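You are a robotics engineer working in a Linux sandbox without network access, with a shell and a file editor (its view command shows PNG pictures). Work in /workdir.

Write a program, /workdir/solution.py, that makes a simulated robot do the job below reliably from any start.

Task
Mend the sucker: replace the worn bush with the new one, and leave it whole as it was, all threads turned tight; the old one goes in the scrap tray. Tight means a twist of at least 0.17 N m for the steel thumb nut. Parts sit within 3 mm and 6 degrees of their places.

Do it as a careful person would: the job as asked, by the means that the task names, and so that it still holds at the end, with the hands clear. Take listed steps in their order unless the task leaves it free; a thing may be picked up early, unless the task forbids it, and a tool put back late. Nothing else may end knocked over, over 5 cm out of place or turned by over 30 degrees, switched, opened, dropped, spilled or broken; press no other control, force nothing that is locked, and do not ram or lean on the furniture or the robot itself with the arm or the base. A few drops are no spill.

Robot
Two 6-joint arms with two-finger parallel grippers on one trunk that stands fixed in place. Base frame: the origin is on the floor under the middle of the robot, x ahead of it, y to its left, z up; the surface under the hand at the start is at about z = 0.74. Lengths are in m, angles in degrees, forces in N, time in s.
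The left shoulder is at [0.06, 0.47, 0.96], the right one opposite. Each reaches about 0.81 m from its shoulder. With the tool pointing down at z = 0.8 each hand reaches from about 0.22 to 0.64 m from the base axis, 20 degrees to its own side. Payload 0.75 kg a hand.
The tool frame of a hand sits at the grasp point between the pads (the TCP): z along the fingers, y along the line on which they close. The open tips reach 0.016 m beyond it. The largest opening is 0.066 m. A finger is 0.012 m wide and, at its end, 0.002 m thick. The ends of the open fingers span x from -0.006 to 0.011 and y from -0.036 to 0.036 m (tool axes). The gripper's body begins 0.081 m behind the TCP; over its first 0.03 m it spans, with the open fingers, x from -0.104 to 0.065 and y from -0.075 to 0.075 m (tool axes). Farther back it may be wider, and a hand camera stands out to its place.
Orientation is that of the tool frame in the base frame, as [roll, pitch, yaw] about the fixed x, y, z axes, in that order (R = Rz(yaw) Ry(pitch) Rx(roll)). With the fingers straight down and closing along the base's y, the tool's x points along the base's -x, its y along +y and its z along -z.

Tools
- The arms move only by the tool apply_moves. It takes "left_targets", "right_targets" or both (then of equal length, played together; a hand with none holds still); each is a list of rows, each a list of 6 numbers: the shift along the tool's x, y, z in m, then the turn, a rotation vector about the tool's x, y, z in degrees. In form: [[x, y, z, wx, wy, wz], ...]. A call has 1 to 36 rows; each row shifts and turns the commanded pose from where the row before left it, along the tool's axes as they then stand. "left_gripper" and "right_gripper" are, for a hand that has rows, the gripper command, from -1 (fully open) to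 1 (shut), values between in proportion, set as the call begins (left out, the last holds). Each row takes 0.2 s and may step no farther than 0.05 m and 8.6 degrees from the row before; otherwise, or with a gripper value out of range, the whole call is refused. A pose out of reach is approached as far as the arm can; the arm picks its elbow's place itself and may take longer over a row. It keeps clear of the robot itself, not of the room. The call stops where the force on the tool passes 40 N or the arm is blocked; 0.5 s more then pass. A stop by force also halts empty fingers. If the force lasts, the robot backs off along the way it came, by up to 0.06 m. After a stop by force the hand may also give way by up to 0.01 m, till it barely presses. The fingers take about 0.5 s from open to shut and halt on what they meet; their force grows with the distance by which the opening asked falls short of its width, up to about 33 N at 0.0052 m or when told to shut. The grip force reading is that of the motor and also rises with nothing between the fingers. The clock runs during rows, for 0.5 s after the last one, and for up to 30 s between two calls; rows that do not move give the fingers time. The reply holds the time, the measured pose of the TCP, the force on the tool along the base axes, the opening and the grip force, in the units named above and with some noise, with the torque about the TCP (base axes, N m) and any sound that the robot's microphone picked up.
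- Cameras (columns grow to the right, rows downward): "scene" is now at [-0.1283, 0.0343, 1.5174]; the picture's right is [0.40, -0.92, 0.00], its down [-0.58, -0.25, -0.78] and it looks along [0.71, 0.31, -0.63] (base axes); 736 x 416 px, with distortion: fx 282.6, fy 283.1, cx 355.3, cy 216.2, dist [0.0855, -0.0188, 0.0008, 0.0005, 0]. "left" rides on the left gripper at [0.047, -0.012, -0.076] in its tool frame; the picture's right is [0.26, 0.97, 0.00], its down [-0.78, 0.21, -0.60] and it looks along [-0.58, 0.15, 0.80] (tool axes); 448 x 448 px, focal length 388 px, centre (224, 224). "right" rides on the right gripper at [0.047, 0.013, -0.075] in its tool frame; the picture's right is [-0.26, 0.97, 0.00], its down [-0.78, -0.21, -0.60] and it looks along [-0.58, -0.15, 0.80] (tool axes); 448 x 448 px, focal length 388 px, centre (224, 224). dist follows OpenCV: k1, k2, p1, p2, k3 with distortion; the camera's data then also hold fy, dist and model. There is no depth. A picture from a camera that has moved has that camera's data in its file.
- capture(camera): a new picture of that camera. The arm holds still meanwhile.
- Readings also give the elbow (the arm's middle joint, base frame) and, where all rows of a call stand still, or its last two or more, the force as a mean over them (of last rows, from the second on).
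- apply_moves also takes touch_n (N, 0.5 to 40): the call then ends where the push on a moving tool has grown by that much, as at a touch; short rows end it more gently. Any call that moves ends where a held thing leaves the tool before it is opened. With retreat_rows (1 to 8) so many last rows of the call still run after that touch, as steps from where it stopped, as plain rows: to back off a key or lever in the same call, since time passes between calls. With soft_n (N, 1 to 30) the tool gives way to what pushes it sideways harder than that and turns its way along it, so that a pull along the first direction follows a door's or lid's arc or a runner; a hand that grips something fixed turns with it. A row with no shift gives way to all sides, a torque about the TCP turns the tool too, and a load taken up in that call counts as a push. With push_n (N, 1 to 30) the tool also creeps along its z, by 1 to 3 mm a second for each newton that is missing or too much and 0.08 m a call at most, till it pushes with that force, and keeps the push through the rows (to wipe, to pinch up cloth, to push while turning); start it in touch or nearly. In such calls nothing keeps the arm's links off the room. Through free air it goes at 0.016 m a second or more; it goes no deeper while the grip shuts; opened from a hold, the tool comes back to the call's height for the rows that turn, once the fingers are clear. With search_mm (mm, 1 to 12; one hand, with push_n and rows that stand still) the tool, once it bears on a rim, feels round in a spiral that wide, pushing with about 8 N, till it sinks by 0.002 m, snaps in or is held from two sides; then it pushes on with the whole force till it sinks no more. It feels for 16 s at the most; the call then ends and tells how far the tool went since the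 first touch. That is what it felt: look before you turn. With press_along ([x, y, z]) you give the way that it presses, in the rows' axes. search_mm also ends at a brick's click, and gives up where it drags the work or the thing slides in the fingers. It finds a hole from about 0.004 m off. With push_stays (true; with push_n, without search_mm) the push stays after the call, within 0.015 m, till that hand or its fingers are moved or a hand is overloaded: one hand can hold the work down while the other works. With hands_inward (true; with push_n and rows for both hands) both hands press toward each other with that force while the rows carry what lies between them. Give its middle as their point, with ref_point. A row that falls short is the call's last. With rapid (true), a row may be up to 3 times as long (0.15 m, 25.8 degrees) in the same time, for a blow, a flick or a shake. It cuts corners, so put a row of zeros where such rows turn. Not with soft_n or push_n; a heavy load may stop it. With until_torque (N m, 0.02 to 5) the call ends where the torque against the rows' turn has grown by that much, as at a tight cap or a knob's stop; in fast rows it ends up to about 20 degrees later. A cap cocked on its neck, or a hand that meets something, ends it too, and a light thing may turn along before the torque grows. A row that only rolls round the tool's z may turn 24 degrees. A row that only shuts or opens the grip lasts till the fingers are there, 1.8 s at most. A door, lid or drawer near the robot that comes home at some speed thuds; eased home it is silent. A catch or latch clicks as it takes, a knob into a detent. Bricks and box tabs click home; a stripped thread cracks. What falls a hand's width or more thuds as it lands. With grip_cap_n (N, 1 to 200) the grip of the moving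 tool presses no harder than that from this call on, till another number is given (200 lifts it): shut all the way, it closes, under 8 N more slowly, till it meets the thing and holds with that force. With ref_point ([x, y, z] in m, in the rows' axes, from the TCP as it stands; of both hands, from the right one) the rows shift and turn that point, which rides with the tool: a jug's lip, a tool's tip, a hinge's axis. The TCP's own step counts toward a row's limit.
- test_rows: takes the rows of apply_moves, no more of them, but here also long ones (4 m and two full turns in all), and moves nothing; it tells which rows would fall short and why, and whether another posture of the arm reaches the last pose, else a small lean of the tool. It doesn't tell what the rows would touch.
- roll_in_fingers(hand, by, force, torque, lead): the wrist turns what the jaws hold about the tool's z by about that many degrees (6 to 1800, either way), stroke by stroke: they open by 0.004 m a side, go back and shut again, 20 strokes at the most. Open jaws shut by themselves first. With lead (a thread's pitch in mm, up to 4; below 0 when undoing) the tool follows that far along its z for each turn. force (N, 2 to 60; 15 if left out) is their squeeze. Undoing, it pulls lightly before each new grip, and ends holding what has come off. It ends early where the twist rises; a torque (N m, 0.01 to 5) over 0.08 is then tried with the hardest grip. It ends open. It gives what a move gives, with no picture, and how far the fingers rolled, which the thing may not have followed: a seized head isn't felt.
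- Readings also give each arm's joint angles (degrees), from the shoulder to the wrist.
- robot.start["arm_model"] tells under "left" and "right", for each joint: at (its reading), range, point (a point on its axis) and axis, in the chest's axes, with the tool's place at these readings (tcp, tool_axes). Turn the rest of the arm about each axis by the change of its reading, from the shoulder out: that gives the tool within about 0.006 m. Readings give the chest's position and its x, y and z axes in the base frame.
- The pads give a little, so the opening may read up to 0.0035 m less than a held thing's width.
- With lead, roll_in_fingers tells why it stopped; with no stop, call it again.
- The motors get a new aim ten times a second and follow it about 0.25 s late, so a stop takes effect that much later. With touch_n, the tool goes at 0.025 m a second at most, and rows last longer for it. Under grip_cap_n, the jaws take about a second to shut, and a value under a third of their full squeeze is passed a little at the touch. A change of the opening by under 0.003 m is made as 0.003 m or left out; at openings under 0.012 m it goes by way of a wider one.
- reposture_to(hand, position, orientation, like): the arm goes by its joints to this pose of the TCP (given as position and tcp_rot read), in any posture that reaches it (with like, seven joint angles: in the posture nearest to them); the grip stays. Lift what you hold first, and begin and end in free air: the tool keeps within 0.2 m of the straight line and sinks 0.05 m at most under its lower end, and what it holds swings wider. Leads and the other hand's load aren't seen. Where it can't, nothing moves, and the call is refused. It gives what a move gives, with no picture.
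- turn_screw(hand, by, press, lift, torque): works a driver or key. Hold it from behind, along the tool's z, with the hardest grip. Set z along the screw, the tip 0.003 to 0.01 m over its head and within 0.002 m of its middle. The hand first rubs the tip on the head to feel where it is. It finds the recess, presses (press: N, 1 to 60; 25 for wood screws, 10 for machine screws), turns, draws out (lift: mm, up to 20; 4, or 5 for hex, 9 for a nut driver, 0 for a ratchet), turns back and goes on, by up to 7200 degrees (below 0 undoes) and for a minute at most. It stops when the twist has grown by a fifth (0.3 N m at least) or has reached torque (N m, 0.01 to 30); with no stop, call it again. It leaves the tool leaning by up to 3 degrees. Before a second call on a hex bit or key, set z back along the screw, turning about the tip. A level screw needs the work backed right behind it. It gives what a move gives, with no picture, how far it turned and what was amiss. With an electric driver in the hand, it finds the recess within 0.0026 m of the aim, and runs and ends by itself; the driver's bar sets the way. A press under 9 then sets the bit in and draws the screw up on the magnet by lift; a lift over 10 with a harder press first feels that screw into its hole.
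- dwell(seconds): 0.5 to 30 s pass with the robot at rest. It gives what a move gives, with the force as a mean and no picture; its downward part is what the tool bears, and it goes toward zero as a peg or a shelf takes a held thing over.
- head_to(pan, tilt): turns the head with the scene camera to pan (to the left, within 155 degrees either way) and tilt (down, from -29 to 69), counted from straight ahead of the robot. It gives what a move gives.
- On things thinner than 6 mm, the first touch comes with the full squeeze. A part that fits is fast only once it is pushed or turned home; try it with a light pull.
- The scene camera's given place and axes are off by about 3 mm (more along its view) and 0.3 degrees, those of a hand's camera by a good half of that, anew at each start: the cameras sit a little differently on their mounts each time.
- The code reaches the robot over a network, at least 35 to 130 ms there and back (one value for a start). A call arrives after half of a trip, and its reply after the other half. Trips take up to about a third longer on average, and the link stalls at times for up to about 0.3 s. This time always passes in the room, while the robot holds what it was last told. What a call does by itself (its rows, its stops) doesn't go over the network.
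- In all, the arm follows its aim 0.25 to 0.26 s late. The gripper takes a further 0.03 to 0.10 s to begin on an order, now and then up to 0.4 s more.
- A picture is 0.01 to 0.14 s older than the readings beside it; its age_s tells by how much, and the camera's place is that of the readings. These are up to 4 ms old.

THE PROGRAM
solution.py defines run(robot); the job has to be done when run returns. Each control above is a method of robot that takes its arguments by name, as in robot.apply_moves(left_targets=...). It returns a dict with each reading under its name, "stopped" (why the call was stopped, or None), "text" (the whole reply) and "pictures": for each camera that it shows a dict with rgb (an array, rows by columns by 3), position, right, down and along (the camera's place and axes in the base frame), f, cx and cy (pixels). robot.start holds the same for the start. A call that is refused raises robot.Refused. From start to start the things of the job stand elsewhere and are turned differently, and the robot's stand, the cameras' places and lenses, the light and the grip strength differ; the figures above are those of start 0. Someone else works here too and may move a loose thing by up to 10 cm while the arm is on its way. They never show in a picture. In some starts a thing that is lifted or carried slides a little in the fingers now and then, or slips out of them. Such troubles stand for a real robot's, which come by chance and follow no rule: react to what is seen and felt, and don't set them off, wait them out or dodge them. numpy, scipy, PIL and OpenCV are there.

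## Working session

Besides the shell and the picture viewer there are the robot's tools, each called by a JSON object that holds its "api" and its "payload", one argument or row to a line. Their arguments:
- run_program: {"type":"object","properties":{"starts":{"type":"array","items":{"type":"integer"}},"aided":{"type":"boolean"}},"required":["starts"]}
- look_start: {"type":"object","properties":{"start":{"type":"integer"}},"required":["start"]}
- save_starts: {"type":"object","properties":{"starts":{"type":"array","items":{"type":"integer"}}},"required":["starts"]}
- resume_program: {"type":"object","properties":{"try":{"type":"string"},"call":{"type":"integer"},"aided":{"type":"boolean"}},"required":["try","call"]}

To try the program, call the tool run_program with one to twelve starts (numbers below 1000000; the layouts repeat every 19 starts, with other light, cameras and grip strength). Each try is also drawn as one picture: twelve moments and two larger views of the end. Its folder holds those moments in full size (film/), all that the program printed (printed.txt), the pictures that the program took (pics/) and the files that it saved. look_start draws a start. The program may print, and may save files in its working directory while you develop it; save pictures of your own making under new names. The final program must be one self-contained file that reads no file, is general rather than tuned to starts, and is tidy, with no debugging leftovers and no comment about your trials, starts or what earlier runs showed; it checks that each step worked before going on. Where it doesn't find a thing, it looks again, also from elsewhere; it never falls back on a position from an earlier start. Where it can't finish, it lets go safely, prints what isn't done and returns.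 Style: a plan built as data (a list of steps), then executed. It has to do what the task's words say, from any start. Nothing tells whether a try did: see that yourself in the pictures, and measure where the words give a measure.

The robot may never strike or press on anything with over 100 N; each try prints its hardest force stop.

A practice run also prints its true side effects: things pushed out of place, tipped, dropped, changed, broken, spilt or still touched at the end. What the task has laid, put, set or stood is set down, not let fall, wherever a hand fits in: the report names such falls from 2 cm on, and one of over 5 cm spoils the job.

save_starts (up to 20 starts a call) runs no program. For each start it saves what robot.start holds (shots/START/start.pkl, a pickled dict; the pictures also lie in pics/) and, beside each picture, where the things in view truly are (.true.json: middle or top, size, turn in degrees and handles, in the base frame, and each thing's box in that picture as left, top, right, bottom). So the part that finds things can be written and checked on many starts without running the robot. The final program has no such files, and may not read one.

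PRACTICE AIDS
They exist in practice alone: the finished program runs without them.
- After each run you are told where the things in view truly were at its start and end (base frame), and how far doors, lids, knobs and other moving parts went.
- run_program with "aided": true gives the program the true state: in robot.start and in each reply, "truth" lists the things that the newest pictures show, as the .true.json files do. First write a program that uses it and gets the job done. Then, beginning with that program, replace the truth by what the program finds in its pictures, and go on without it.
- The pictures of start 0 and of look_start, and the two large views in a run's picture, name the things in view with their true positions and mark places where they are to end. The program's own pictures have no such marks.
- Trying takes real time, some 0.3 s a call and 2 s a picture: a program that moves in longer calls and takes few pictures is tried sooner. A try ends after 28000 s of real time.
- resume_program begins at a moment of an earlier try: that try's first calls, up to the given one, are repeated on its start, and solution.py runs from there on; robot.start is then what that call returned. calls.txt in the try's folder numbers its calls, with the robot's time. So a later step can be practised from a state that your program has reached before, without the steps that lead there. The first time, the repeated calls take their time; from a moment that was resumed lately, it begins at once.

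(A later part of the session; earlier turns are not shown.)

```bash
cd /workdir && cat src/p2_vision.py src/p2b_scene.py
```

```text
# ---------------------------------------------------------------- fitting shapes to a picture

RAY_STEPS = np.cumsum(np.linspace(0.5, 3.5, 64))
DIRECTIONS = np.arange(12) * np.pi / 12
MARGIN = 80


def camera_pose(picture):
    axes = np.array([picture["right"], picture["down"], picture["along"]]).T
    return pose(Rotation.from_matrix(axes).as_matrix(), 1000 * np.array(picture["position"]))


class Fit:
    """Where a thing lies in the camera's frame, and how sure that is.

    score is the share of its edges that were found, least the same for the worst direction of edges,
    and cover how well its silhouette matches a patch of its colour.
    """

    def __init__(self, frame, score=0.0, least=0.0, count=0, information=np.zeros((6, 6))):
        self.frame, self.score, self.least, self.count, self.information = frame, score, least, count, information
        self.merit, self.cover = score * np.sqrt(count), 0.0


class View:
    """One picture of a hand camera."""

    def __init__(self, picture):
        self.rgb = picture["rgb"]
        self.f, self.centre = picture["f"], np.array([picture["cx"], picture["cy"]]) - 0.5
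        self.smooth = cv2.GaussianBlur(self.rgb.astype(np.float32), (0, 0), 0.7)
        slopes = np.linalg.norm(cv2.Sobel(self.smooth, cv2.CV_32F, 1, 0), axis=2) / 8 / np.sqrt(3)
        self.faint = max(2.5, 8 * np.percentile(slopes, 30))
        self.hidden = np.zeros(self.rgb.shape[:2], np.uint8)
        self.camera = camera_pose(picture)
        self.maps, self.anchored = None, False

    def project(self, points):
        return points[..., :2] / points[..., 2:] * self.f + self.centre

    def ground_at(self, pixel, height):
        """The point at a height that shows at a pixel."""
        ray = self.camera[:3, :3] @ np.r_[(pixel - self.centre) / self.f, 1]
        return self.camera[:3, 3] + ray * (height - self.camera[2, 3]) / min(ray[2], -1e-3)

    def ground_points(self, height, step):
        """Points at a height, so many pixels apart, that are near enough to show a part."""
        rows, columns = (range(step // 2, size, step) for size in self.hidden.shape)
        points = [self.ground_at(np.array([x, y]), height) for y in rows for x in columns]
        return [point for point in points if np.linalg.norm(point - self.camera[:3, 3]) < 450]

    def lacks(self, points, colour, solids):
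        """Whether many of the visible points (camera frame) have not got a colour."""
        x, y = np.round(self.project(points[self.unblocked(points, solids)])).astype(int).T
        return colour(self.smooth[y, x]).sum() < 0.55 * len(x)

    def hide_fingers(self, tool, width):
        for side in (-1, 1):
            corners = self.project(apply(tool, finger_corners(width, side))).astype(np.int32)
            cv2.fillConvexPoly(self.hidden, cv2.convexHull(corners), 1)
        self.hidden = cv2.dilate(self.hidden, np.ones((7, 7), np.uint8))

    def unblocked(self, points, solids):
        """Which points (camera frame) are in the picture, with no finger or solid before them."""
        pixels = self.project(points)
        ok = (points[:, 2] > 20) & (pixels > 4).all(1) & (pixels < np.array(self.hidden.shape[::-1]) - 5).all(1)
        ok[ok] = self.hidden[pixels[ok, 1].astype(int), pixels[ok, 0].astype(int)] == 0
        seen = points[ok]
        rays = seen[:, None] * np.maximum(1 - RAY_STEPS / np.linalg.norm(seen, axis=1)[:, None], 0.05)[..., None]
        free = np.ones(len(seen), bool)
        for shapes, frame in solids:
            local = apply(inv(frame), rays)
            for shape in shapes:
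                free &= ~shape.inside(local).any(1)
        ok[ok] = free
        return ok

    def edges(self, group, frame, others=()):
        """The visible edges of a group of (shapes, place in the group) that lies at frame."""
        rows = []
        for shapes, place in group:
            eye = inv(frame @ place)[:3, 3]
            rows.append(moved_edges(place, np.vstack([edge for shape in shapes for edge in shape.edges(eye)])))
        rows = np.vstack(rows)
        solids = [(shapes, frame @ place) for shapes, place in group] + list(others)
        return rows[self.unblocked(apply(frame, rows[:, :3]), solids)]

    def across(self, edges, frame):
        """Edge points in the camera's frame, their pixels, and the unit normals in the picture."""
        points = apply(frame, edges[:, :3])
        pixels = self.project(points)
        along = self.project(points + 0.1 * edges[:, 3:] @ frame[:3, :3].T) - pixels
        along /= np.linalg.norm(along, axis=1)[:, None] + 1e-12
        return points, pixels, np.c_[-along[:, 1], along[:, 0]]

    def steps_across(self, pixels, normals, reach):
        """Offsets along the normals at which the colour steps, and the weight (0 to 1) of each."""
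        s = np.arange(-reach - 1.5, reach + 1.6, 0.5)
        profile = 0
        for k in (-1.2, 0, 1.2):
            at = (pixels + k * normals[:, ::-1] * [1, -1])[:, None] + s[:, None] * normals[:, None]
            at = at.astype(np.float32)
            profile = profile + cv2.remap(self.smooth, at[..., 0], at[..., 1], cv2.INTER_CUBIC,
                                          borderMode=cv2.BORDER_REPLICATE) / 3
        slope = np.linalg.norm(profile[:, 2:] - profile[:, :-2], axis=2) / np.sqrt(3)
        a, b, c = slope[:, :-2], slope[:, 1:-1], slope[:, 2:]
        peak = (b > a) & (b >= c) & (b > self.faint / 2)
        offsets = s[2:-2] + peak * 0.25 * (a - c) / np.minimum(a - 2 * b + c, -1e-6)
        return offsets, peak * b ** 2 / (b ** 2 + self.faint ** 2)

    def refine(self, edges, frame, prior, stiffness, about, scales):
        """Pull the edges onto the picture's, at ever finer scales, against a spring to the prior."""
        for scale in scales:
            points, pixels, normals = self.across(edges, frame)
            offsets, strength = self.steps_across(pixels, normals, max(2, int(2 * scale + 0.5)))
            by_point = np.c_[normals * self.f, -(normals * (pixels - self.centre)).sum(1)] / points[:, 2:]
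            by_point = by_point @ frame[:3, :3]
            jacobian = np.c_[by_point, np.cross(edges[:, :3] - about, by_point)]
            moved = inv(prior) @ frame
            stretch = np.r_[apply(moved, about) - about, logm(moved[:3, :3])]
            step = np.zeros(6)
            for _ in range(4):
                weights = strength * np.exp(-0.5 * ((offsets - (jacobian @ step)[:, None]) / scale) ** 2)
                total = weights.sum(1) + 1e-9
                trust = total / (total + 0.25) / (4 * max(scale, 1.0) ** 2)
                information = jacobian.T @ (jacobian * trust[:, None])
                pull = jacobian.T @ (trust * (weights * offsets).sum(1) / total)
                step = np.linalg.solve(information + stiffness, pull - stiffness @ stretch)
            frame = frame @ twist(step, about)
        found = weights.max(1)
        facing = (normals @ [np.cos(DIRECTIONS), np.sin(DIRECTIONS)]) ** 8 + 1e-6
        return Fit(frame, found.mean(), (found @ facing / facing.sum(0)).min(), len(edges), information)

    def edge_maps(self):
        """Blurred maps of edge strength for twelve directions, with a blank margin."""
        if self.maps is None:
            gx, gy = (cv2.Sobel(self.smooth, cv2.CV_32F, *d) / 8 for d in ((1, 0), (0, 1)))
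            power = (gx ** 2 + gy ** 2).mean(2)
            self.maps = []
            for a in DIRECTIONS:
                share = ((gx * np.cos(a) + gy * np.sin(a)) ** 2).mean(2) / (power + 1e-3)
                strength = (share ** 4 * power / (power + self.faint ** 2) * (self.hidden == 0)).astype(np.float32)
                strength = cv2.GaussianBlur(strength, (0, 0), 2) - cv2.GaussianBlur(strength, (0, 0), 12)
                self.maps.append(np.pad(strength, MARGIN))
        return self.maps

    def best_shift(self, edges, frame, reach):
        """The merit and the size of the shift in the picture that lays the edges best."""
        _, pixels, normals = self.across(edges, frame)
        maps = [edge_map[MARGIN - reach:, MARGIN - reach:] for edge_map in self.edge_maps()]
        bins = np.round(np.arctan2(normals[:, 1], normals[:, 0]) / (np.pi / 12)).astype(int) % 12
        merit = np.zeros((reach + 1, reach + 1))
        for (x, y), k in zip(np.round(pixels).astype(int), bins):
            if 0 <= x < self.hidden.shape[1] and 0 <= y < self.hidden.shape[0]:
                merit += maps[k][y:y + 2 * reach + 1:2, x:x + 2 * reach + 1:2]
        row, column = np.unravel_index(merit.argmax(), merit.shape)
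        return merit.max(), 2 * np.array([column, row]) - reach

    def guesses(self, edges, frame, about, reach, swing):
        """Likely poses round frame: nearer, farther, rolled, and shifted by up to reach pixels."""
        middle = apply(frame, about)
        sight = middle / np.linalg.norm(middle)
        found = []
        for roll in (-4, 0, 4) if swing else (0,):
            for far in (-0.1, -0.05, 0, 0.05, 0.1) if swing else (0,):
                trial = twist(np.r_[middle * far, np.radians(roll) * sight], middle) @ frame
                merit, by = self.best_shift(edges[::1 + len(edges) // 400], trial, reach)
                ray = np.r_[(self.project(middle) + by - self.centre) / self.f, 1]
                found.append((merit, pose(expm(np.cross(sight, ray / np.linalg.norm(ray)))) @ trial))
        return [trial for _, trial in sorted(found, key=lambda pair: -pair[0])[:4]]

    def fit(self, group, prior, spread, about, others=(), reach=0, swing=False):
        """Find a group near its prior pose; spread is that pose's covariance about a point of it."""
        stiffness, about = np.linalg.inv(spread), np.array(about, float)
        edges = self.edges(group, prior, others)
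        best = Fit(prior)
        if len(edges) < 20:
            return best
        for frame in [prior] + (self.guesses(edges, prior, about, reach, swing) if reach else []):
            found = Fit(frame)
            for scales in ((5, 4, 3, 2) if swing else (3, 2), (2, 1.5, 1, 1, 0.7, 0.7)):
                edges = self.edges(group, found.frame, others)
                found = self.refine(edges, found.frame, prior, stiffness, about, scales) \
                    if len(edges) >= 20 else Fit(frame)
            if found.merit > 1.02 * best.merit:
                best = found
        return best


class Patches:
    """The patches of one colour in a view, and how much of the view is open to show them."""

    def __init__(self, view, colour, solids):
        self.view = view
        mask = cv2.morphologyEx(colour(view.smooth).astype(np.uint8), cv2.MORPH_OPEN, np.ones((3, 3), np.uint8))
        for hole in cv2.findContours(mask, cv2.RETR_LIST, cv2.CHAIN_APPROX_SIMPLE)[0]:
            if cv2.contourArea(hole) < 2000:
                cv2.fillPoly(mask, [hole], 1)
        self.mask = (mask > view.hidden).astype(np.float32)
        blocked = self.drawn(sum((self.outlines(*solid) for solid in solids), []), 0, mask.shape)
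        self.open = np.maximum(self.mask, 1 - np.maximum(blocked, view.hidden))

    def outlines(self, shapes, frame):
        pieces = [apply(frame, piece) for shape in shapes for piece in shape.pieces()]
        return [self.view.project(piece) for piece in pieces if piece[:, 2].min() > 30]

    @staticmethod
    def drawn(outlines, corner, size):
        out = np.zeros(size, np.float32)
        for outline in outlines:
            cv2.fillConvexPoly(out, cv2.convexHull((16 * (outline - corner)).astype(np.int32)), 1, shift=4)
        return out

    def near(self, pixel, reach):
        x, y = np.round(pixel).astype(int)
        return self.mask[max(0, y - reach):max(0, y + reach), max(0, x - reach):max(0, x + reach)].sum() > 100

    def cover(self, shapes, frame, reach=0):
        """How well a silhouette matches a patch (0 to 1) at the best shift in the picture, and that shift."""
        outlines = self.outlines(shapes, frame)
        if not outlines:
            return 0.0, np.zeros(2)
        low, high = np.vstack(outlines).min(0).astype(int) - 8, np.vstack(outlines).max(0).astype(int) + 8
        inner = self.drawn(outlines, low, (high - low)[::-1])
        rim = cv2.dilate(inner, np.ones((15, 15), np.uint8)) - inner
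        shown, patch = (cv2.warpAffine(image, np.c_[np.eye(2), reach - low], tuple((high - low + 2 * reach).tolist()))
                        for image in (self.open, self.mask))
        hit, area, spill = (cv2.matchTemplate(image, template, cv2.TM_CCORR)
                            for image, template in ((patch, inner), (shown, inner), (patch, rim)))
        share = hit / (np.maximum(area, 0.4 * inner.sum()) + spill)
        row, column = np.unravel_index(share.argmax(), share.shape)
        return float(share.max()), np.array([column, row]) - reach


def spread_of(shifts, turns):
    return np.diag(np.r_[shifts, np.radians(turns)] ** 2)



# ---------------------------------------------------------------- the scene camera

class Scene:
    """One picture of the scene camera, resampled as maps of level planes."""

    CELL = 3.0
    GRID = np.stack(np.meshgrid(np.arange(120, 900, CELL), np.arange(-450, 700, CELL), indexing="ij"), -1)

    def __init__(self, picture):
        self.rgb, self.camera = picture["rgb"], camera_pose(picture)
        self.lens = np.array([[picture["f"], 0, picture["cx"] - 0.5],
                              [0, picture.get("fy", picture["f"]), picture["cy"] - 0.5], [0, 0, 1]])
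        self.distortion = np.array(picture.get("dist", np.zeros(5)), float)

    def colours(self, points):
        """The colours seen at a two-dimensional array of points."""
        seen = apply(inv(self.camera), points.reshape(-1, 3))
        pixels = cv2.projectPoints(seen, np.zeros(3), np.zeros(3), self.lens, self.distortion)[0]
        pixels = pixels.reshape(*points.shape[:2], 2).astype(np.float32)
        return cv2.remap(self.rgb, pixels[..., 0], pixels[..., 1], cv2.INTER_LINEAR)

    def plane(self, height):
        return self.colours(np.dstack([self.GRID, np.full(self.GRID.shape[:2], TABLE + height)]))

    def patches(self, colour, height, least, most):
        """The points of each patch of a colour whose area on a plane lies between two bounds."""
        count, labels, stats, _ = cv2.connectedComponentsWithStats(colour(self.plane(height)).astype(np.uint8))
        return [self.GRID[labels == k] for k in range(1, count) if least < stats[k, 4] * self.CELL ** 2 < most]

    def suckers(self):
        """Likely poses of the sucker, the best first: a red cup over a blue plate."""
        plate = np.array([(x, y, z) for x in range(-56, 57, 8) for y, z in ((-19, 63), (-15, 68), (15, 68))], float)
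        beside = np.array([(x, y, 66) for x in range(-56, 57, 16) for y in (-32, 30)] +
                          [(x, y, 66) for x in (-68, 68) for y in range(-16, 17, 8)], float)
        found = []
        for cup in self.patches(red, 112, 300, 2500):
            places = [yawed(yaw, [*cup.mean(0) + (x, y), TABLE])
                      for yaw in range(-180, 0, 2) for x in (-6, -3, 0, 3, 6) for y in (-6, -3, 0, 3, 6)]
            inner, outer = (np.clip(-sum(ratios(self.colours(np.array([apply(p, points) for p in places])))), 0, 1)
                            for points in (plate, beside))
            merit = inner.mean(1) - outer.mean(1)
            found.append((merit.max(), places[merit.argmax()]))
        return [place for merit, place in sorted(found, key=lambda pair: -pair[0]) if merit > 0.1]

    def trays(self):
        """Places of red patches of the scrap tray's size, the largest first."""
        patches = sorted(self.patches(red, 14, 6000, 25000), key=len, reverse=True)
        middles = [cv2.minAreaRect(patch.astype(np.float32))[0] for patch in patches]
        return [shift(x, y, TABLE) for x, y in middles]

    def places(self, colour, least, most):
        """Places of small things of a colour on the bench."""
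        return [shift(*patch.mean(0), TABLE) for patch in self.patches(colour, 20, least, most)]

    def room(self):
        """For each cell of the grid, how far the bare bench reaches round it."""
        logs = np.log(cv2.medianBlur(self.plane(0), 5).astype(np.float32) + 8)
        smooth = np.linalg.norm([cv2.Sobel(logs, cv2.CV_32F, *d) / 8 for d in ((1, 0), (0, 1))], axis=(0, 3)) < 0.045
        count, labels = cv2.connectedComponents(smooth.astype(np.uint8), connectivity=4)
        ahead = (np.abs(self.GRID - [400, 150]) < [130, 250]).all(2) & smooth
        bench = labels == np.bincount(labels[ahead], minlength=1).argmax()
        count, labels, stats, _ = cv2.connectedComponentsWithStats((~bench).astype(np.uint8))
        bench |= stats[labels, 4] < 30
        return cv2.distanceTransform(np.pad(bench, 1).astype(np.uint8), cv2.DIST_L2, 5)[1:-1, 1:-1] * self.CELL
```

```bash
cd /workdir && cat src/p3_arm.py
```

```text
# ---------------------------------------------------------------- the arm

JOINTS = [0, 1, 3, 4, 5, 6]
FULL_OPENING = 66.0
TRAVEL_HEIGHT = TABLE + 170
SINKING_LAG = np.radians([0, 0.2, 0.1, 0, 0, 0])
FRICTION = 8.5
LARGEST_LAG = np.radians([0.7, 11, 8, 1.3, 1.1, 2.5])
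DEAD_ZONE = np.radians([0.04, 0.05, 0.08, 0.15, 0.12, 0.3])
STIFFNESS = 1000 * np.array([43, 265, 227, 10.6, 37, 8.5])
FREE_READING = {1: -8.5, -1: 5.0}
GEARING = {1: np.array([1, 2.2, 2.2, 1, 1, 1]), -1: np.ones(6)}
FORCE_LIMIT = 38.0
ASTRAY = 25.0
LOCAL_ERROR = spread_of([1.0] * 3, [0.3] * 3)
MOVE_ERROR = spread_of([0.3] * 3, [0.1] * 3)


class Chain:
    """The arm's kinematics, as its motors read."""

    def __init__(self, start, side):
        model = start["arm_model"][side]
        chest = pose(np.array(start["chest axes"]).T, 1000 * np.array(start["chest position"]))
        self.home = np.radians(model["at"])[JOINTS]
        self.limits = np.radians(model["range"])[JOINTS]
        self.points = apply(chest, 1000 * np.array(model["point"])[JOINTS])
        axes = np.array(model["axis"])[JOINTS] @ chest[:3, :3].T
        self.axes = axes / np.linalg.norm(axes, axis=1)[:, None]
        self.tool = chest @ pose(Rotation.from_matrix(np.array(model["tool_axes"]).T).as_matrix(),
                                 1000 * np.array(model["tcp"]))
        self.shoulder = self.points[1]
        self.wrist = apply(inv(self.tool), self.points[4])
        self.length = np.linalg.norm(self.points[[1, 4]] - self.points[2], axis=1).sum()

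    def forward(self, angles):
        """The tool's pose and its Jacobian."""
        frame, axes, points = np.eye(4), [], []
        for axis, point, turn in zip(self.axes, self.points, angles - self.home):
            axes.append(frame[:3, :3] @ axis)
            points.append(apply(frame, point))
            frame = frame @ twist(np.r_[0, 0, 0, axis * turn], point)
        frame = frame @ self.tool
        return frame, np.vstack([np.cross(axes, frame[:3, 3] - points).T, np.transpose(axes)])

    def inverse(self, target, angles):
        scale = np.r_[1, 1, 1, 300, 300, 300]
        for _ in range(40):
            frame, jacobian = self.forward(angles)
            miss, jacobian = gap(target, frame) * scale, jacobian * scale[:, None]
            if np.abs(miss).max() < 0.005:
                break
            step = np.linalg.solve(jacobian.T @ jacobian + np.eye(6), jacobian.T @ miss)
            angles = angles + step * min(1, 0.3 / np.abs(step).max())
        return angles

    def spare(self, tool):
        """By how much the wrist could go farther out before the arm is stretched."""
        arm = apply(tool, self.wrist) - self.shoulder
        distance = np.linalg.norm(arm)
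        bend = max(np.radians(7), np.radians(11.5) - np.arcsin(arm[2] / distance))
        return self.length * np.cos(bend) - distance

    def wrist_bend(self, tool):
        """By about how many degrees the fingers point below or beside the forearm; at zero the wrist flips over."""
        arm = apply(tool, self.wrist) - self.shoulder
        distance = np.linalg.norm(arm)
        slope = np.arcsin(arm[2] / distance) - np.arccos(min(1, distance / self.length))
        forearm = expm(UP * np.arctan2(arm[1], arm[0])) @ expm([0, -slope, 0])
        _, beside, above = tool[:3, 2] @ forearm
        return np.degrees(max(-above, 0.6 * abs(beside) - 0.8 * above))

    def within_reach(self, tool):
        """The pose itself, or the pose drawn in toward the shoulder till the arm reaches it."""
        inward = (self.shoulder - apply(tool, self.wrist)) * [1, 1, 0]
        for _ in range(4):
            tool = shift(*inward / np.linalg.norm(inward) * max(0, -self.spare(tool))) @ tool
        return tool


class Arm:
    """One arm. Poses given to it and told by it are true ones, as far as its camera has shown.

    The error of its readings is kept in a Kalman filter: an offset of each joint, a misplacement
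    of the world about `anchor`, and a rest that holds only near the last picture.
    """

    def __init__(self, robot, side):
        self.robot, self.side = robot, side
        self.chain = Chain(robot.start, side)
        self.sounds = ""
        self.take(robot.start)
        self.command, self.rows = self.read, 0
        self.opening, self.holding = FULL_OPENING, False
        self.anchor, self.last_seen = np.zeros(3), self.read
        self.error = np.zeros(18)
        self.spread = np.diag(np.r_[np.full(6, np.radians(2)), 6, 6, 3, np.radians([0.3, 0.3, 3]),
                                    np.sqrt(np.diag(LOCAL_ERROR))] ** 2)
        self.mount = inv(self.read) @ camera_pose(robot.start["pictures"][side])

    def take(self, reply):
        self.reply = reply
        self.sounds += str(reply.get("heard") or "")
        turn = Rotation.from_euler("xyz", reply[self.side + "_tcp_rot"], degrees=True)
        self.read = pose(turn.as_matrix(), 1000 * np.array(reply[self.side + "_position"]))
        self.angles = self.chain.inverse(self.read, np.radians(reply[self.side + "_joint angles"])[JOINTS])
        self.width = 1000 * reply[self.side + "_gripper_width"]

    # -- readings and truth

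    def nearness(self, read):
        step = gap(read, self.last_seen)
        return np.exp(-(np.linalg.norm(step[:3]) + 150 * np.linalg.norm(step[3:])) / 200)

    def sensitivity(self, read):
        """How the filter's state moves the tool at a read pose."""
        jacobian = self.chain.forward(self.chain.inverse(self.chain.within_reach(read), self.angles))[1]
        world = np.eye(6)
        world[:3, 3:] = -cross_matrix(read[:3, 3] - self.anchor)
        return np.hstack([jacobian, world, self.nearness(read) * np.eye(6)])

    @property
    def tool(self):
        return nudged(self.read, self.sensitivity(self.read) @ self.error)

    def reading_for(self, tool):
        read = tool
        for _ in range(2):
            read = nudged(tool, -self.sensitivity(read) @ self.error)
        return read

    def doubt(self):
        """Move the filter on to the present pose; gives the covariance of the tool's pose."""
        keep = np.r_[np.ones(12), np.full(6, self.nearness(self.read))]
        self.error, self.spread = self.error * keep, self.spread * np.outer(keep, keep)
        self.spread[12:, 12:] += (1 - keep[-1] ** 2) * LOCAL_ERROR + MOVE_ERROR
        self.last_seen = self.read
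        h = self.sensitivity(self.read)
        return h @ self.spread @ h.T

    def learn(self, tool, information):
        """Take in a tool pose that was fitted with the filter's own prediction as its prior."""
        h = self.sensitivity(self.read)
        prior = h @ self.spread @ h.T
        gain = self.spread @ h.T @ np.linalg.inv(prior)
        self.error = self.error + gain @ (gap(tool, self.read) - h @ self.error)
        self.spread = self.spread - gain @ (prior - np.linalg.inv(np.linalg.inv(prior) + information)) @ gain.T

    def shed_world_error(self):
        """Drop the level misplacement of the world; gives the motion that makes up for it."""
        level = self.error[6:12] * [1, 1, 0, 0, 0, 1]
        self.error[6:12] -= level
        return twist(-level, self.anchor)

    def look(self):
        view = View(self.robot.capture(camera=self.side)["pictures"][self.side])
        view.hide_fingers(inv(self.mount), self.width)
        view.camera = self.tool @ self.mount
        return view

    def find_mount(self):
        """Correct the camera's place on the hand by where it sees the open fingers."""
        view = View(self.robot.capture(camera=self.side)["pictures"][self.side])
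        found = view.fit([([finger_outline(self.width)], np.eye(4))], inv(self.mount),
                         spread_of([2, 2, 2], [0.05] * 3), (0, 0, 10), reach=24, swing=True)
        if found.score > 0.6:
            self.mount = inv(found.frame)
        return found.score > 0.6

    # -- moving

    def send(self, commands, opening=None, **options):
        """Play command poses, one a row; an early stop leaves the command where the hand is."""
        while commands:
            rows = []
            for command in commands[:36]:
                step = inv(self.command) @ command
                rows.append([*(step[:3, 3] / 1000).tolist(), *np.degrees(logm(step[:3, :3])).tolist()])
                self.command, self.rows = command, self.rows + 1
            if opening is not None:
                self.opening = float(np.clip(opening, 0, FULL_OPENING))
                options[self.side + "_gripper"] = 1 - 2 * self.opening / FULL_OPENING
            self.take(self.robot.apply_moves(**{self.side + "_targets": rows}, **options))
            stopped = self.reply["stopped"]
            if stopped or "push_n" in options or "out of reach" in self.reply["text"]:
                self.relax()
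            if self.holding and (self.width < 1 or "left the tool" in str(stopped)):
                self.holding = False
                raise Slip("the part has left the fingers")
            if stopped:
                return False
            commands = commands[36:] and self.straight(self.command, commands[36], 30) + commands[37:]
        return True

    def relax(self):
        """Take the strain out of all joints. This also makes the command a known one again."""
        self.command, self.rows = self.chain.within_reach(self.chain.forward(self.angles - self.sag)[0]), 0
        turn = Rotation.from_matrix(self.command[:3, :3]).as_euler("xyz", degrees=True)
        try:
            self.take(self.robot.reposture_to(hand=self.side, position=(self.command[:3, 3] / 1000).tolist(),
                                              orientation=turn.tolist(), like=self.reply[self.side + "_joint angles"]))
        except self.robot.Refused:
            self.command = self.read

    def refresh(self):
        """Keep the small errors of many rows from adding up in the command."""
        if self.rows > 50:
            self.relax()

    def press(self, force, rows=6, **options):
        """Let the arm press straight down by itself."""
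        self.send([self.command] * rows, push_n=force, press_along=(-UP @ self.tool[:3, :3]).tolist(), **options)

    def straight(self, start, end, stride):
        step = gap(end, start)
        n = int(np.ceil(max(np.linalg.norm(step[:3]) / stride, np.degrees(np.linalg.norm(step[3:])) / 7, 0.1)))
        return [self.chain.within_reach(nudged(start, step * (k + 1) / n)) for k in range(n)]

    def command_for(self, tool):
        read = self.chain.within_reach(self.reading_for(tool))
        return self.chain.forward(self.chain.inverse(read, self.angles) - SINKING_LAG)[0]

    def move(self, tool, stride=15, **options):
        """Go straight to a pose, to within what the joints' friction leaves."""
        return self.send(self.straight(self.command, self.command_for(tool), stride), **options)

    def move_by(self, x=0.0, y=0.0, z=0.0, stride=10, **options):
        return self.send(self.straight(self.command, shift(x, y, z) @ self.command, stride), **options)

    def travel(self, tool, height=TRAVEL_HEIGHT, **options):
        """Go up, across above everything, and down to a pose."""
        self.refresh()
        end = self.command_for(tool)
        lift = height - (self.tool[2, 3] - self.read[2, 3])
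        tops = [shift(z=max(0, lift - c[2, 3])) @ c for c in (self.command, end)]
        rows = self.straight(self.command, tops[0], 20)
        tops = [self.chain.within_reach(top) for top in tops]
        a, b = (self.chain.inverse(top, self.angles) for top in tops)
        b[3:] = wrap(b[3:] if b[4] > 0 else b[3:] * [1, -1, 1] + [np.pi, 0, np.pi], 2 * np.pi)
        step = gap(tops[1], tops[0])
        n = 1 + int(max(np.linalg.norm(step[:3]) / 25, np.degrees(np.abs(b - a).max()) / 4,
                        np.degrees(np.linalg.norm(step[3:])) / 5))
        for k in range(1, n + 1):
            row = self.chain.forward(a + (b - a) * k / n)[0]
            rows.append(self.chain.within_reach(shift(z=max(0, lift - row[2, 3])) @ row))
        rows += self.straight(shift(z=tops[1][2, 3] - end[2, 3]) @ end, end, 15)
        if not self.send(rows, **options):
            raise Trouble(f"the {self.side} hand was stopped on its way")

    def grip(self, opening, rows=3, **options):
        self.send([self.command] * rows, opening, **options)

    def miss(self, tool, point):
        """How far a point that rides with the tool is from where the pose would put it."""
        return apply(tool, point) - apply(self.tool, point)

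    def bearing(self, point=PADS):
        """The joint offsets with which the hand pulls a point straight up with one newton."""
        frame, jacobian = self.chain.forward(self.angles)
        return jacobian.T @ np.r_[UP, np.cross(frame[:3, :3] @ point, UP)] / STIFFNESS

    @property
    def sag(self):
        """How far the joints hang behind their aims when their friction bears nothing."""
        reach = np.linalg.norm(self.read[:2, 3] - self.chain.shoulder[:2])
        return np.radians([0, 0.0024 * reach, 0.4, 0, 0, 0])

    def aims(self):
        return self.chain.inverse(self.command, self.angles)

    def effort(self):
        """The upward pull, in newtons, that the shoulder spends on its friction and on the work."""
        return (self.aims() + self.sag - self.angles)[1] / self.bearing()[1]

    def twisting(self):
        """The clockwise twist, in N m, that the wrist spends on its friction and on the work."""
        by_lag = np.radians(yaw_of(inv(self.read) @ self.command)) * STIFFNESS[5] / 1000
        return (by_lag - self.read[:3, 2] @ self.reply[self.side + "_torque"]) / 2

    def angles_for(self, tool):
        return self.chain.inverse(self.chain.within_reach(self.reading_for(tool)), self.angles)

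    def drive(self, aims, rows=1, wait=0, **options):
        """Take the command to these joint angles, after so many rows of standing still."""
        start = self.aims()
        rows = max(rows, int(np.ceil(np.max(np.degrees(np.abs(aims - start)) / [2, 2, 3, 4, 4, 8]))))
        path = [self.chain.forward(start + (aims - start) * (k + 1) / rows)[0] for k in range(rows)]
        return self.send([self.command] * wait + path, **options)

    def roll(self, degrees, rise=0.0, wait=0, **options):
        """Roll the hand; positive is clockwise as seen from above."""
        n = int(np.ceil(abs(degrees) / 23))
        rows = [shift(z=rise * k / n) @ self.command @ yawed(degrees * k / n) for k in range(1, n + 1)]
        return self.send([self.command] * wait + rows, **options)

    def roll_to(self, tool, opening):
        """Set the fingers, then roll to a pose near by, with no strain in the joints."""
        self.refresh()
        end = self.chain.forward(self.angles_for(tool) - self.sag)[0]
        degrees = yaw_of(inv(self.command) @ end)
        n = int(np.ceil(abs(degrees) / 23))
        rolls = [end @ yawed(degrees * (k / n - 1)) for k in range(1, n + 1)]
        return self.send([self.command] + self.straight(self.command, end @ yawed(-degrees), 5) + rolls, opening)

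    def held_back(self, aims):
        """Aims with the weak joints kept near where they are, so that nothing is forced sideways."""
        return np.clip(aims, self.angles - self.sag - LARGEST_LAG, self.angles - self.sag + LARGEST_LAG)

    def settle(self, tool, point=PADS, level=1.8, tries=5):
        """Work a point of the hand onto the upright through its place in a pose.

        The fine work is left to the two wrist joints, each pushed on a little till it slips.
        """
        for _ in range(tries):
            miss = self.miss(tool, point)
            if not level < np.hypot(*miss[:2]) < ASTRAY:
                break
            aims = self.aims()
            if np.hypot(*miss[:2]) > 5:
                aims += 0.8 * (self.angles_for(shift(z=-miss[2]) @ tool) - self.angles)
            else:
                jacobian = self.chain.forward(self.angles)[1][:2, 3:5]
                need = np.linalg.solve(jacobian, miss[:2])
                wanted = np.abs(need) * np.linalg.norm(jacobian, axis=0) > 0.65 * level
                aims[3:5] += wanted * np.sign(need) * np.maximum(0.7 * np.abs(need), np.radians(0.12))
            self.drive(self.held_back(aims))

    def creep(self, tool, point=PADS, force=5.0, stride=3.0, wiggle=0.0, near=0.6):
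        """Work straight up or down to a pose with at most this force beyond the arm's friction.

        Gives the distance that is left. A wiggle of the wrist keeps a sliding part from jamming.
        """
        self.refresh()
        way = 1 if self.miss(tool, point)[2] > 0 else -1
        aims = self.aims() + way * max(0, FRICTION - 3.5 - way * self.effort()) * self.bearing(point)
        progress, turned, idle = stride, 0.0, 0
        for _ in range(int(2 * abs(self.miss(tool, point)[2]) / stride + force) + 20):
            left = way * self.miss(tool, point)[2]
            if np.hypot(*self.miss(tool, point)[:2]) > ASTRAY:
                raise Trouble(f"the {self.side} hand has been forced off its way")
            if left <= near or idle >= 2:
                break
            here = shift(z=-way * left) @ tool
            step = min(stride, 0.5 + 0.7 * left)
            rest = self.angles_for(here)
            ahead = self.angles_for(shift(z=way * step) @ here) - rest
            share = np.clip(progress / step, 0, 1)
            reading = self.reply[self.side + "_ft_force"]
            load = min(way * (FREE_READING[way] - reading[2]), (way * self.effort() - FRICTION - 1.5) / GEARING[way][1])
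            room = min(force - load, FORCE_LIMIT - np.linalg.norm(reading))
            astray = rest - self.angles
            astray[5] += turned
            aims += 0.6 * (share if load > 2 else 1) * astray * (np.abs(astray) > DEAD_ZONE)
            push = way * GEARING[way] * min(1.1 * step * (1 - share), room)
            aims = self.held_back(aims) + ahead * share + push * self.bearing(point)
            swing = -np.radians(wiggle) * (np.sign(turned) or 1) - turned
            aims[5], turned = aims[5] + swing, turned + swing
            if not self.drive(aims, 1 + int(step / 3.1)):
                break
            progress = left - way * self.miss(tool, point)[2]
            idle = idle + 1 if room < 1 and progress < 0.3 else 0
        if turned:
            self.roll(np.degrees(turned))
        return way * self.miss(tool, point)[2]
```

```bash
cd /workdir && cat src/p4_eyes.py
```

```text
# ---------------------------------------------------------------- what is where

ON_BENCH = spread_of([4, 4, 3], [1.2, 1.2, 6])
ON_PIN = spread_of([2, 2, 2], [2, 2, 1])
IN_FINGERS = spread_of([2, 1, 2], [3, 5, 2])
ARM_LENGTH = 700.0
PISTON_PLAY = spread_of([0.4, 0.4, 2], [2.5, 2.5, 1])


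def upright(frame):
    return yawed(yaw_of(frame), frame[:3, 3])


def bearing_of(point, origin):
    return np.degrees(np.arctan2(point[1] - origin[1], point[0] - origin[0]))


def level_distance(points, origin):
    return np.linalg.norm(points[..., :2] - origin[:2], axis=-1)


class Bench:
    """The robot's knowledge of the bench, and the looking that keeps it true."""

    def __init__(self, robot):
        self.robot = robot
        self.arms = {side: Arm(robot, side) for side in ("left", "right")}
        self.arm, self.helper = self.arms.values()
        self.fitter = self.arm
        self.parts = make_parts()
        self.piston = self.parts["piston"]
        self.sucker = self.tray = self.room = None
        self.retaken = False
        self.held, self.hold, self.heading, self.lean = None, None, 0.0, 0

    def seat_of(self, part, rise=0.0):
        return self.sucker @ shift(z=rise) @ part.seat

    def rise_of(self, part):
        return part.place[2, 3] - self.seat_of(part)[2, 3]

    def known_parts(self, but=None):
        if self.held:
            self.held.place = self.arm.tool @ self.hold
        return [part for part in self.parts.values() if part.place is not None and part is not but]

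    def obstacles(self, but=None):
        things = [(BODY_BULK, self.sucker)] + [(part.bulk, part.place) for part in self.known_parts(but)]
        return things + ([] if self.tray is None else [(TRAY_BULK, self.tray)])

    def solids(self, view, but=None):
        """All that may hide a part, in the camera's frame."""
        things = [(BODY, self.sucker)] + [(part.shapes, part.place) for part in self.known_parts(but)]
        return [(shapes, inv(view.camera) @ place) for shapes, place in things]

    def sight(self, rough=False):
        """Take a picture, and correct the arm's readings by the sucker if it shows."""
        arm = self.arm
        doubt = arm.doubt()
        view = arm.look()
        parts = self.known_parts()
        group = [(BODY, np.eye(4))] + [(p.shapes, inv(self.sucker) @ p.place) for p in parts if p.firm]
        loose = [(p.shapes, inv(view.camera) @ p.place) for p in parts if not p.firm]
        axes = np.kron(np.eye(2), self.sucker[:3, :3])
        found = view.fit(group, inv(view.camera) @ self.sucker, axes.T @ doubt @ axes,
                         apply(inv(self.sucker), arm.tool[:3, 3]), loose, 80 if rough else 10, rough)
        view.anchored = found.score > 0.3 and found.count > 100 or found.score > 0.6 and found.count > 40 and not rough
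        if view.anchored:
            arm.learn(self.sucker @ inv(found.frame) @ inv(arm.mount), axes @ found.information @ axes.T)
            view.camera = arm.tool @ arm.mount
        if self.held:
            self.see_held(view)
        return view

    def best_fit(self, part, view, places, spread, about, reach=0, swing=False):
        """The best fit of a part near any of the places, if it shows there."""
        solids = self.solids(view, part)
        fits = [view.fit([(part.shapes, np.eye(4))], inv(view.camera) @ place, spread, about, solids, reach, swing)
                for place in places]
        if part.colour is not plain and spread is ON_BENCH:
            patches = Patches(view, part.colour, solids)
            for found in fits:
                found.cover = patches.cover(part.shapes, found.frame)[0]
                found.merit *= found.cover ** 3
        for found in sorted(fits, key=lambda fit: -fit.merit):
            if found.score > (0.25 if found.cover > 0.8 else 0.35):
                if not view.lacks(apply(found.frame, part.face()), part.colour, solids):
                    return found
        return None

    def see_held(self, view):
        """Find how the held part sits in the fingers, if it shows there."""
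        part = self.held
        found = self.best_fit(part, view, [self.arm.tool @ self.hold], IN_FINGERS, part.grip, 16)
        if found:
            self.hold = self.arm.mount @ found.frame
            self.lean = np.degrees(np.arctan2(self.hold[2, 0], -self.hold[2, 2]))
        part.place = self.arm.tool @ self.hold
        return found is not None

    def locate(self, part, view):
        """Find a part on its pin or near its last known place on the bench."""
        if part is self.piston:
            places = [part.place] + [self.seat_of(part, rise) for rise in (0, 4, 8, 12)]
            found = self.best_fit(part, view, places, PISTON_PLAY, UP * 10)
        elif part.mounted:
            places = [part.place] + [self.seat_of(part, rise) for rise in (0, 3, 6, 9)]
            found = self.best_fit(part, view, places, ON_PIN, part.middle)
            found = found or self.best_fit(part, view, places[1:], ON_PIN, part.middle, 16)
        else:
            found = self.best_fit(part, view, [upright(part.place)], ON_BENCH, part.middle, 24)
        if found:
            part.place = view.camera @ found.frame
        return found is not None

    def floor_at(self, point, but):
        """The height of what a part would lie on at a point: the sucker's plate, its body or the bench."""
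        plate = self.parts["plate"]
        blocks = [(BODY[0], self.sucker)] + [(PLATE, plate.place)] * (plate is not but)
        return max([TABLE] + [place[2, 3] + block.high[2] for block, place in blocks
                              if (np.abs(apply(inv(place), point)) < block.high)[:2].all()])

    def may_lie_at(self, point):
        """Whether a point is in reach, and on the bare bench, at the sucker or in the tray."""
        near = [(self.sucker, 140)] + ([] if self.tray is None else [(self.tray, 75)])
        if level_distance(point, self.arm.chain.shoulder) > ARM_LENGTH:
            return False
        return (any(level_distance(point, place[:3, 3]) < radius for place, radius in near)
                or self.room[::3, ::3][level_distance(Scene.GRID[::3, ::3], point) < 30].any())

    def vacant(self, part, place):
        """Whether no known thing is at a place, nor one that has been mistaken for the part."""
        taken = [thing for thing in self.obstacles(part) if thing[0] is not TRAY_BULK]
        taken += [(DECOY_BULK, decoy) for decoy in part.decoys]
        return (distance_to(apply(place, part.middle[None]), taken)[0] > 0
                and abs(self.floor_at(place[:3, 3], part) - place[2, 3]) < 10)

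    def likely_places(self, part, view, radius):
        """The places on the bench or the sucker at which a part matches the picture best."""
        points = [point for point in view.ground_points(TABLE + part.height / 2, 48) if self.may_lie_at(point)]
        points += [apply(self.sucker, np.array([x, y, 0])) for x in (-40, 0, 40) for y in (-8, 8)]
        patches, found = Patches(view, part.colour, self.solids(view, part)), []
        for point in points:
            floor = self.floor_at(point, part)
            for turn in [0] if part.round else range(-90, 90, 12):
                place = yawed(bearing_of(point, self.arm.chain.shoulder) + turn, [*point[:2], floor])
                frame = inv(view.camera) @ place
                pixel = view.project(apply(frame, part.middle))
                if level_distance(point, part.place[:3, 3]) > radius or not patches.near(pixel, 26):
                    break
                if part.colour is plain:
                    edges = view.edges([(part.shapes, np.eye(4))], frame)
                    merit, by = view.best_shift(edges[::1 + len(edges) // 150], frame, 26)
                else:
                    merit, by = patches.cover(part.shapes, frame, 26)
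                place[:2, 3] = view.ground_at(pixel + by, floor + part.height / 2)[:2]
                found.append((merit, place))
        found.sort(key=lambda pair: -pair[0])
        places = (place for merit, place in found if merit > 0.5 and self.vacant(part, place))
        return list(itertools.islice(places, 8 if part.colour is plain else 4))

    def scan(self, part, view, radius=np.inf):
        """Search a picture for a part that stands or lies within a radius of its supposed place."""
        options, way = [], (part.tilt, part.crowded)
        for tilt in part.tilts:
            part.lay(tilt)
            places = self.likely_places(part, view, radius)
            fits = [self.best_fit(part, view, places, ON_BENCH, part.middle),
                    self.best_fit(part, view, places[:2], ON_BENCH, part.middle, 12, True)]
            found = max(filter(None, fits), key=lambda fit: fit.merit, default=None)
            if found and found.count > 50 and self.vacant(part, view.camera @ found.frame):
                distinct = found.least > max(0.75 * found.score, 0.55 if part.form is RING else 0.38)
                if distinct if part.colour is plain else found.cover > 0.65:
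                    merit = (found.score + found.least) * found.count ** 0.8 * (found.cover or 1) ** 3
                    options.append((merit, tilt, view.camera @ found.frame))
        if options:
            _, tilt, part.place = max(options, key=lambda option: option[0])
            way, part.mounted = way if tilt == way[0] else (tilt,), False
        part.lay(*way)
        return bool(options)

    def look_at(self, point, distance, turn=0, rough=False):
        """Look at a point from so far, turned by so much from the arm's own bearing."""
        arm = self.arm
        for lean in (0, 10, 20, 30):
            tool = yawed(bearing_of(point, arm.chain.shoulder) + turn) @ pose(leaning(lean))
            tool[:3, 3] = point - apply(tool @ arm.mount, np.array([0, -0.15, 1]) * distance)
            tool[2, 3] = max(tool[2, 3], TRAVEL_HEIGHT)
            if arm.chain.spare(tool) > 0:
                break
        arm.travel(tool, **({} if self.held else {"opening": FULL_OPENING}))
        return self.sight(rough)

    def views_for(self, part):
        """Pictures of where a part was, of where the head sees its colour, and of the bench all round."""
        point = np.r_[part.last_known[:2, 3], TABLE]
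        for turn in (0, 50):
            yield self.look_at(point, 260, turn)
        hints = [] if part.colour is plain else self.scene().places(part.colour, 200, 8 * part.radius ** 2)
        hints = [hint[:3, 3] for hint in hints if self.may_lie_at(hint[:3, 3]) and self.vacant(part, hint)]
        for hint in sorted(hints, key=lambda hint: level_distance(hint, point))[:3]:
            yield self.look_at(hint, 260)
        yield self.look_at(point, 260, -50)
        offsets = ((-130, 0), (90, 0), (0, 150), (0, -150), (-130, 150), (-130, -150), (-250, 60), (0, 280))
        for middle, turn in ((point, 0), (self.sucker[:3, 3], 70)):
            for spot in middle + np.c_[offsets, np.zeros(len(offsets))]:
                if level_distance(spot, self.arm.chain.shoulder) > 250:
                    yield self.look_at(spot, 280, turn)

    def search(self, part, *views):
        """Look for a part all round where it was last known to be, in the given pictures first."""
        if part.doubtful and part.last_known is not None:
            part.decoys.append(part.place)
        else:
            part.last_known, part.decoys = part.place, []
        for view in itertools.chain(views, self.views_for(part)):
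            if part.mounted and self.locate(part, view) or self.scan(part, view):
                part.lost, part.doubtful = False, not part.mounted
                return
        part.decoys = []
        raise Trouble(f"the {part.name} is nowhere to be seen")

    def scene(self):
        return Scene(self.robot.capture(camera="scene")["pictures"]["scene"])

    def calibrate(self):
        """Find the error of the working arm's readings by looking at the sucker from two sides."""
        arm = self.arm
        arm.anchor = self.sucker[:3, 3]
        target = arm.anchor + UP * 60
        seen = [self.look_at(target, 280, 0, rough=True).anchored]
        arm.find_mount()
        seen += [self.look_at(target, 210, turn, rough=True).anchored for turn in (-40, 20)]
        return sum(seen) >= 2
```

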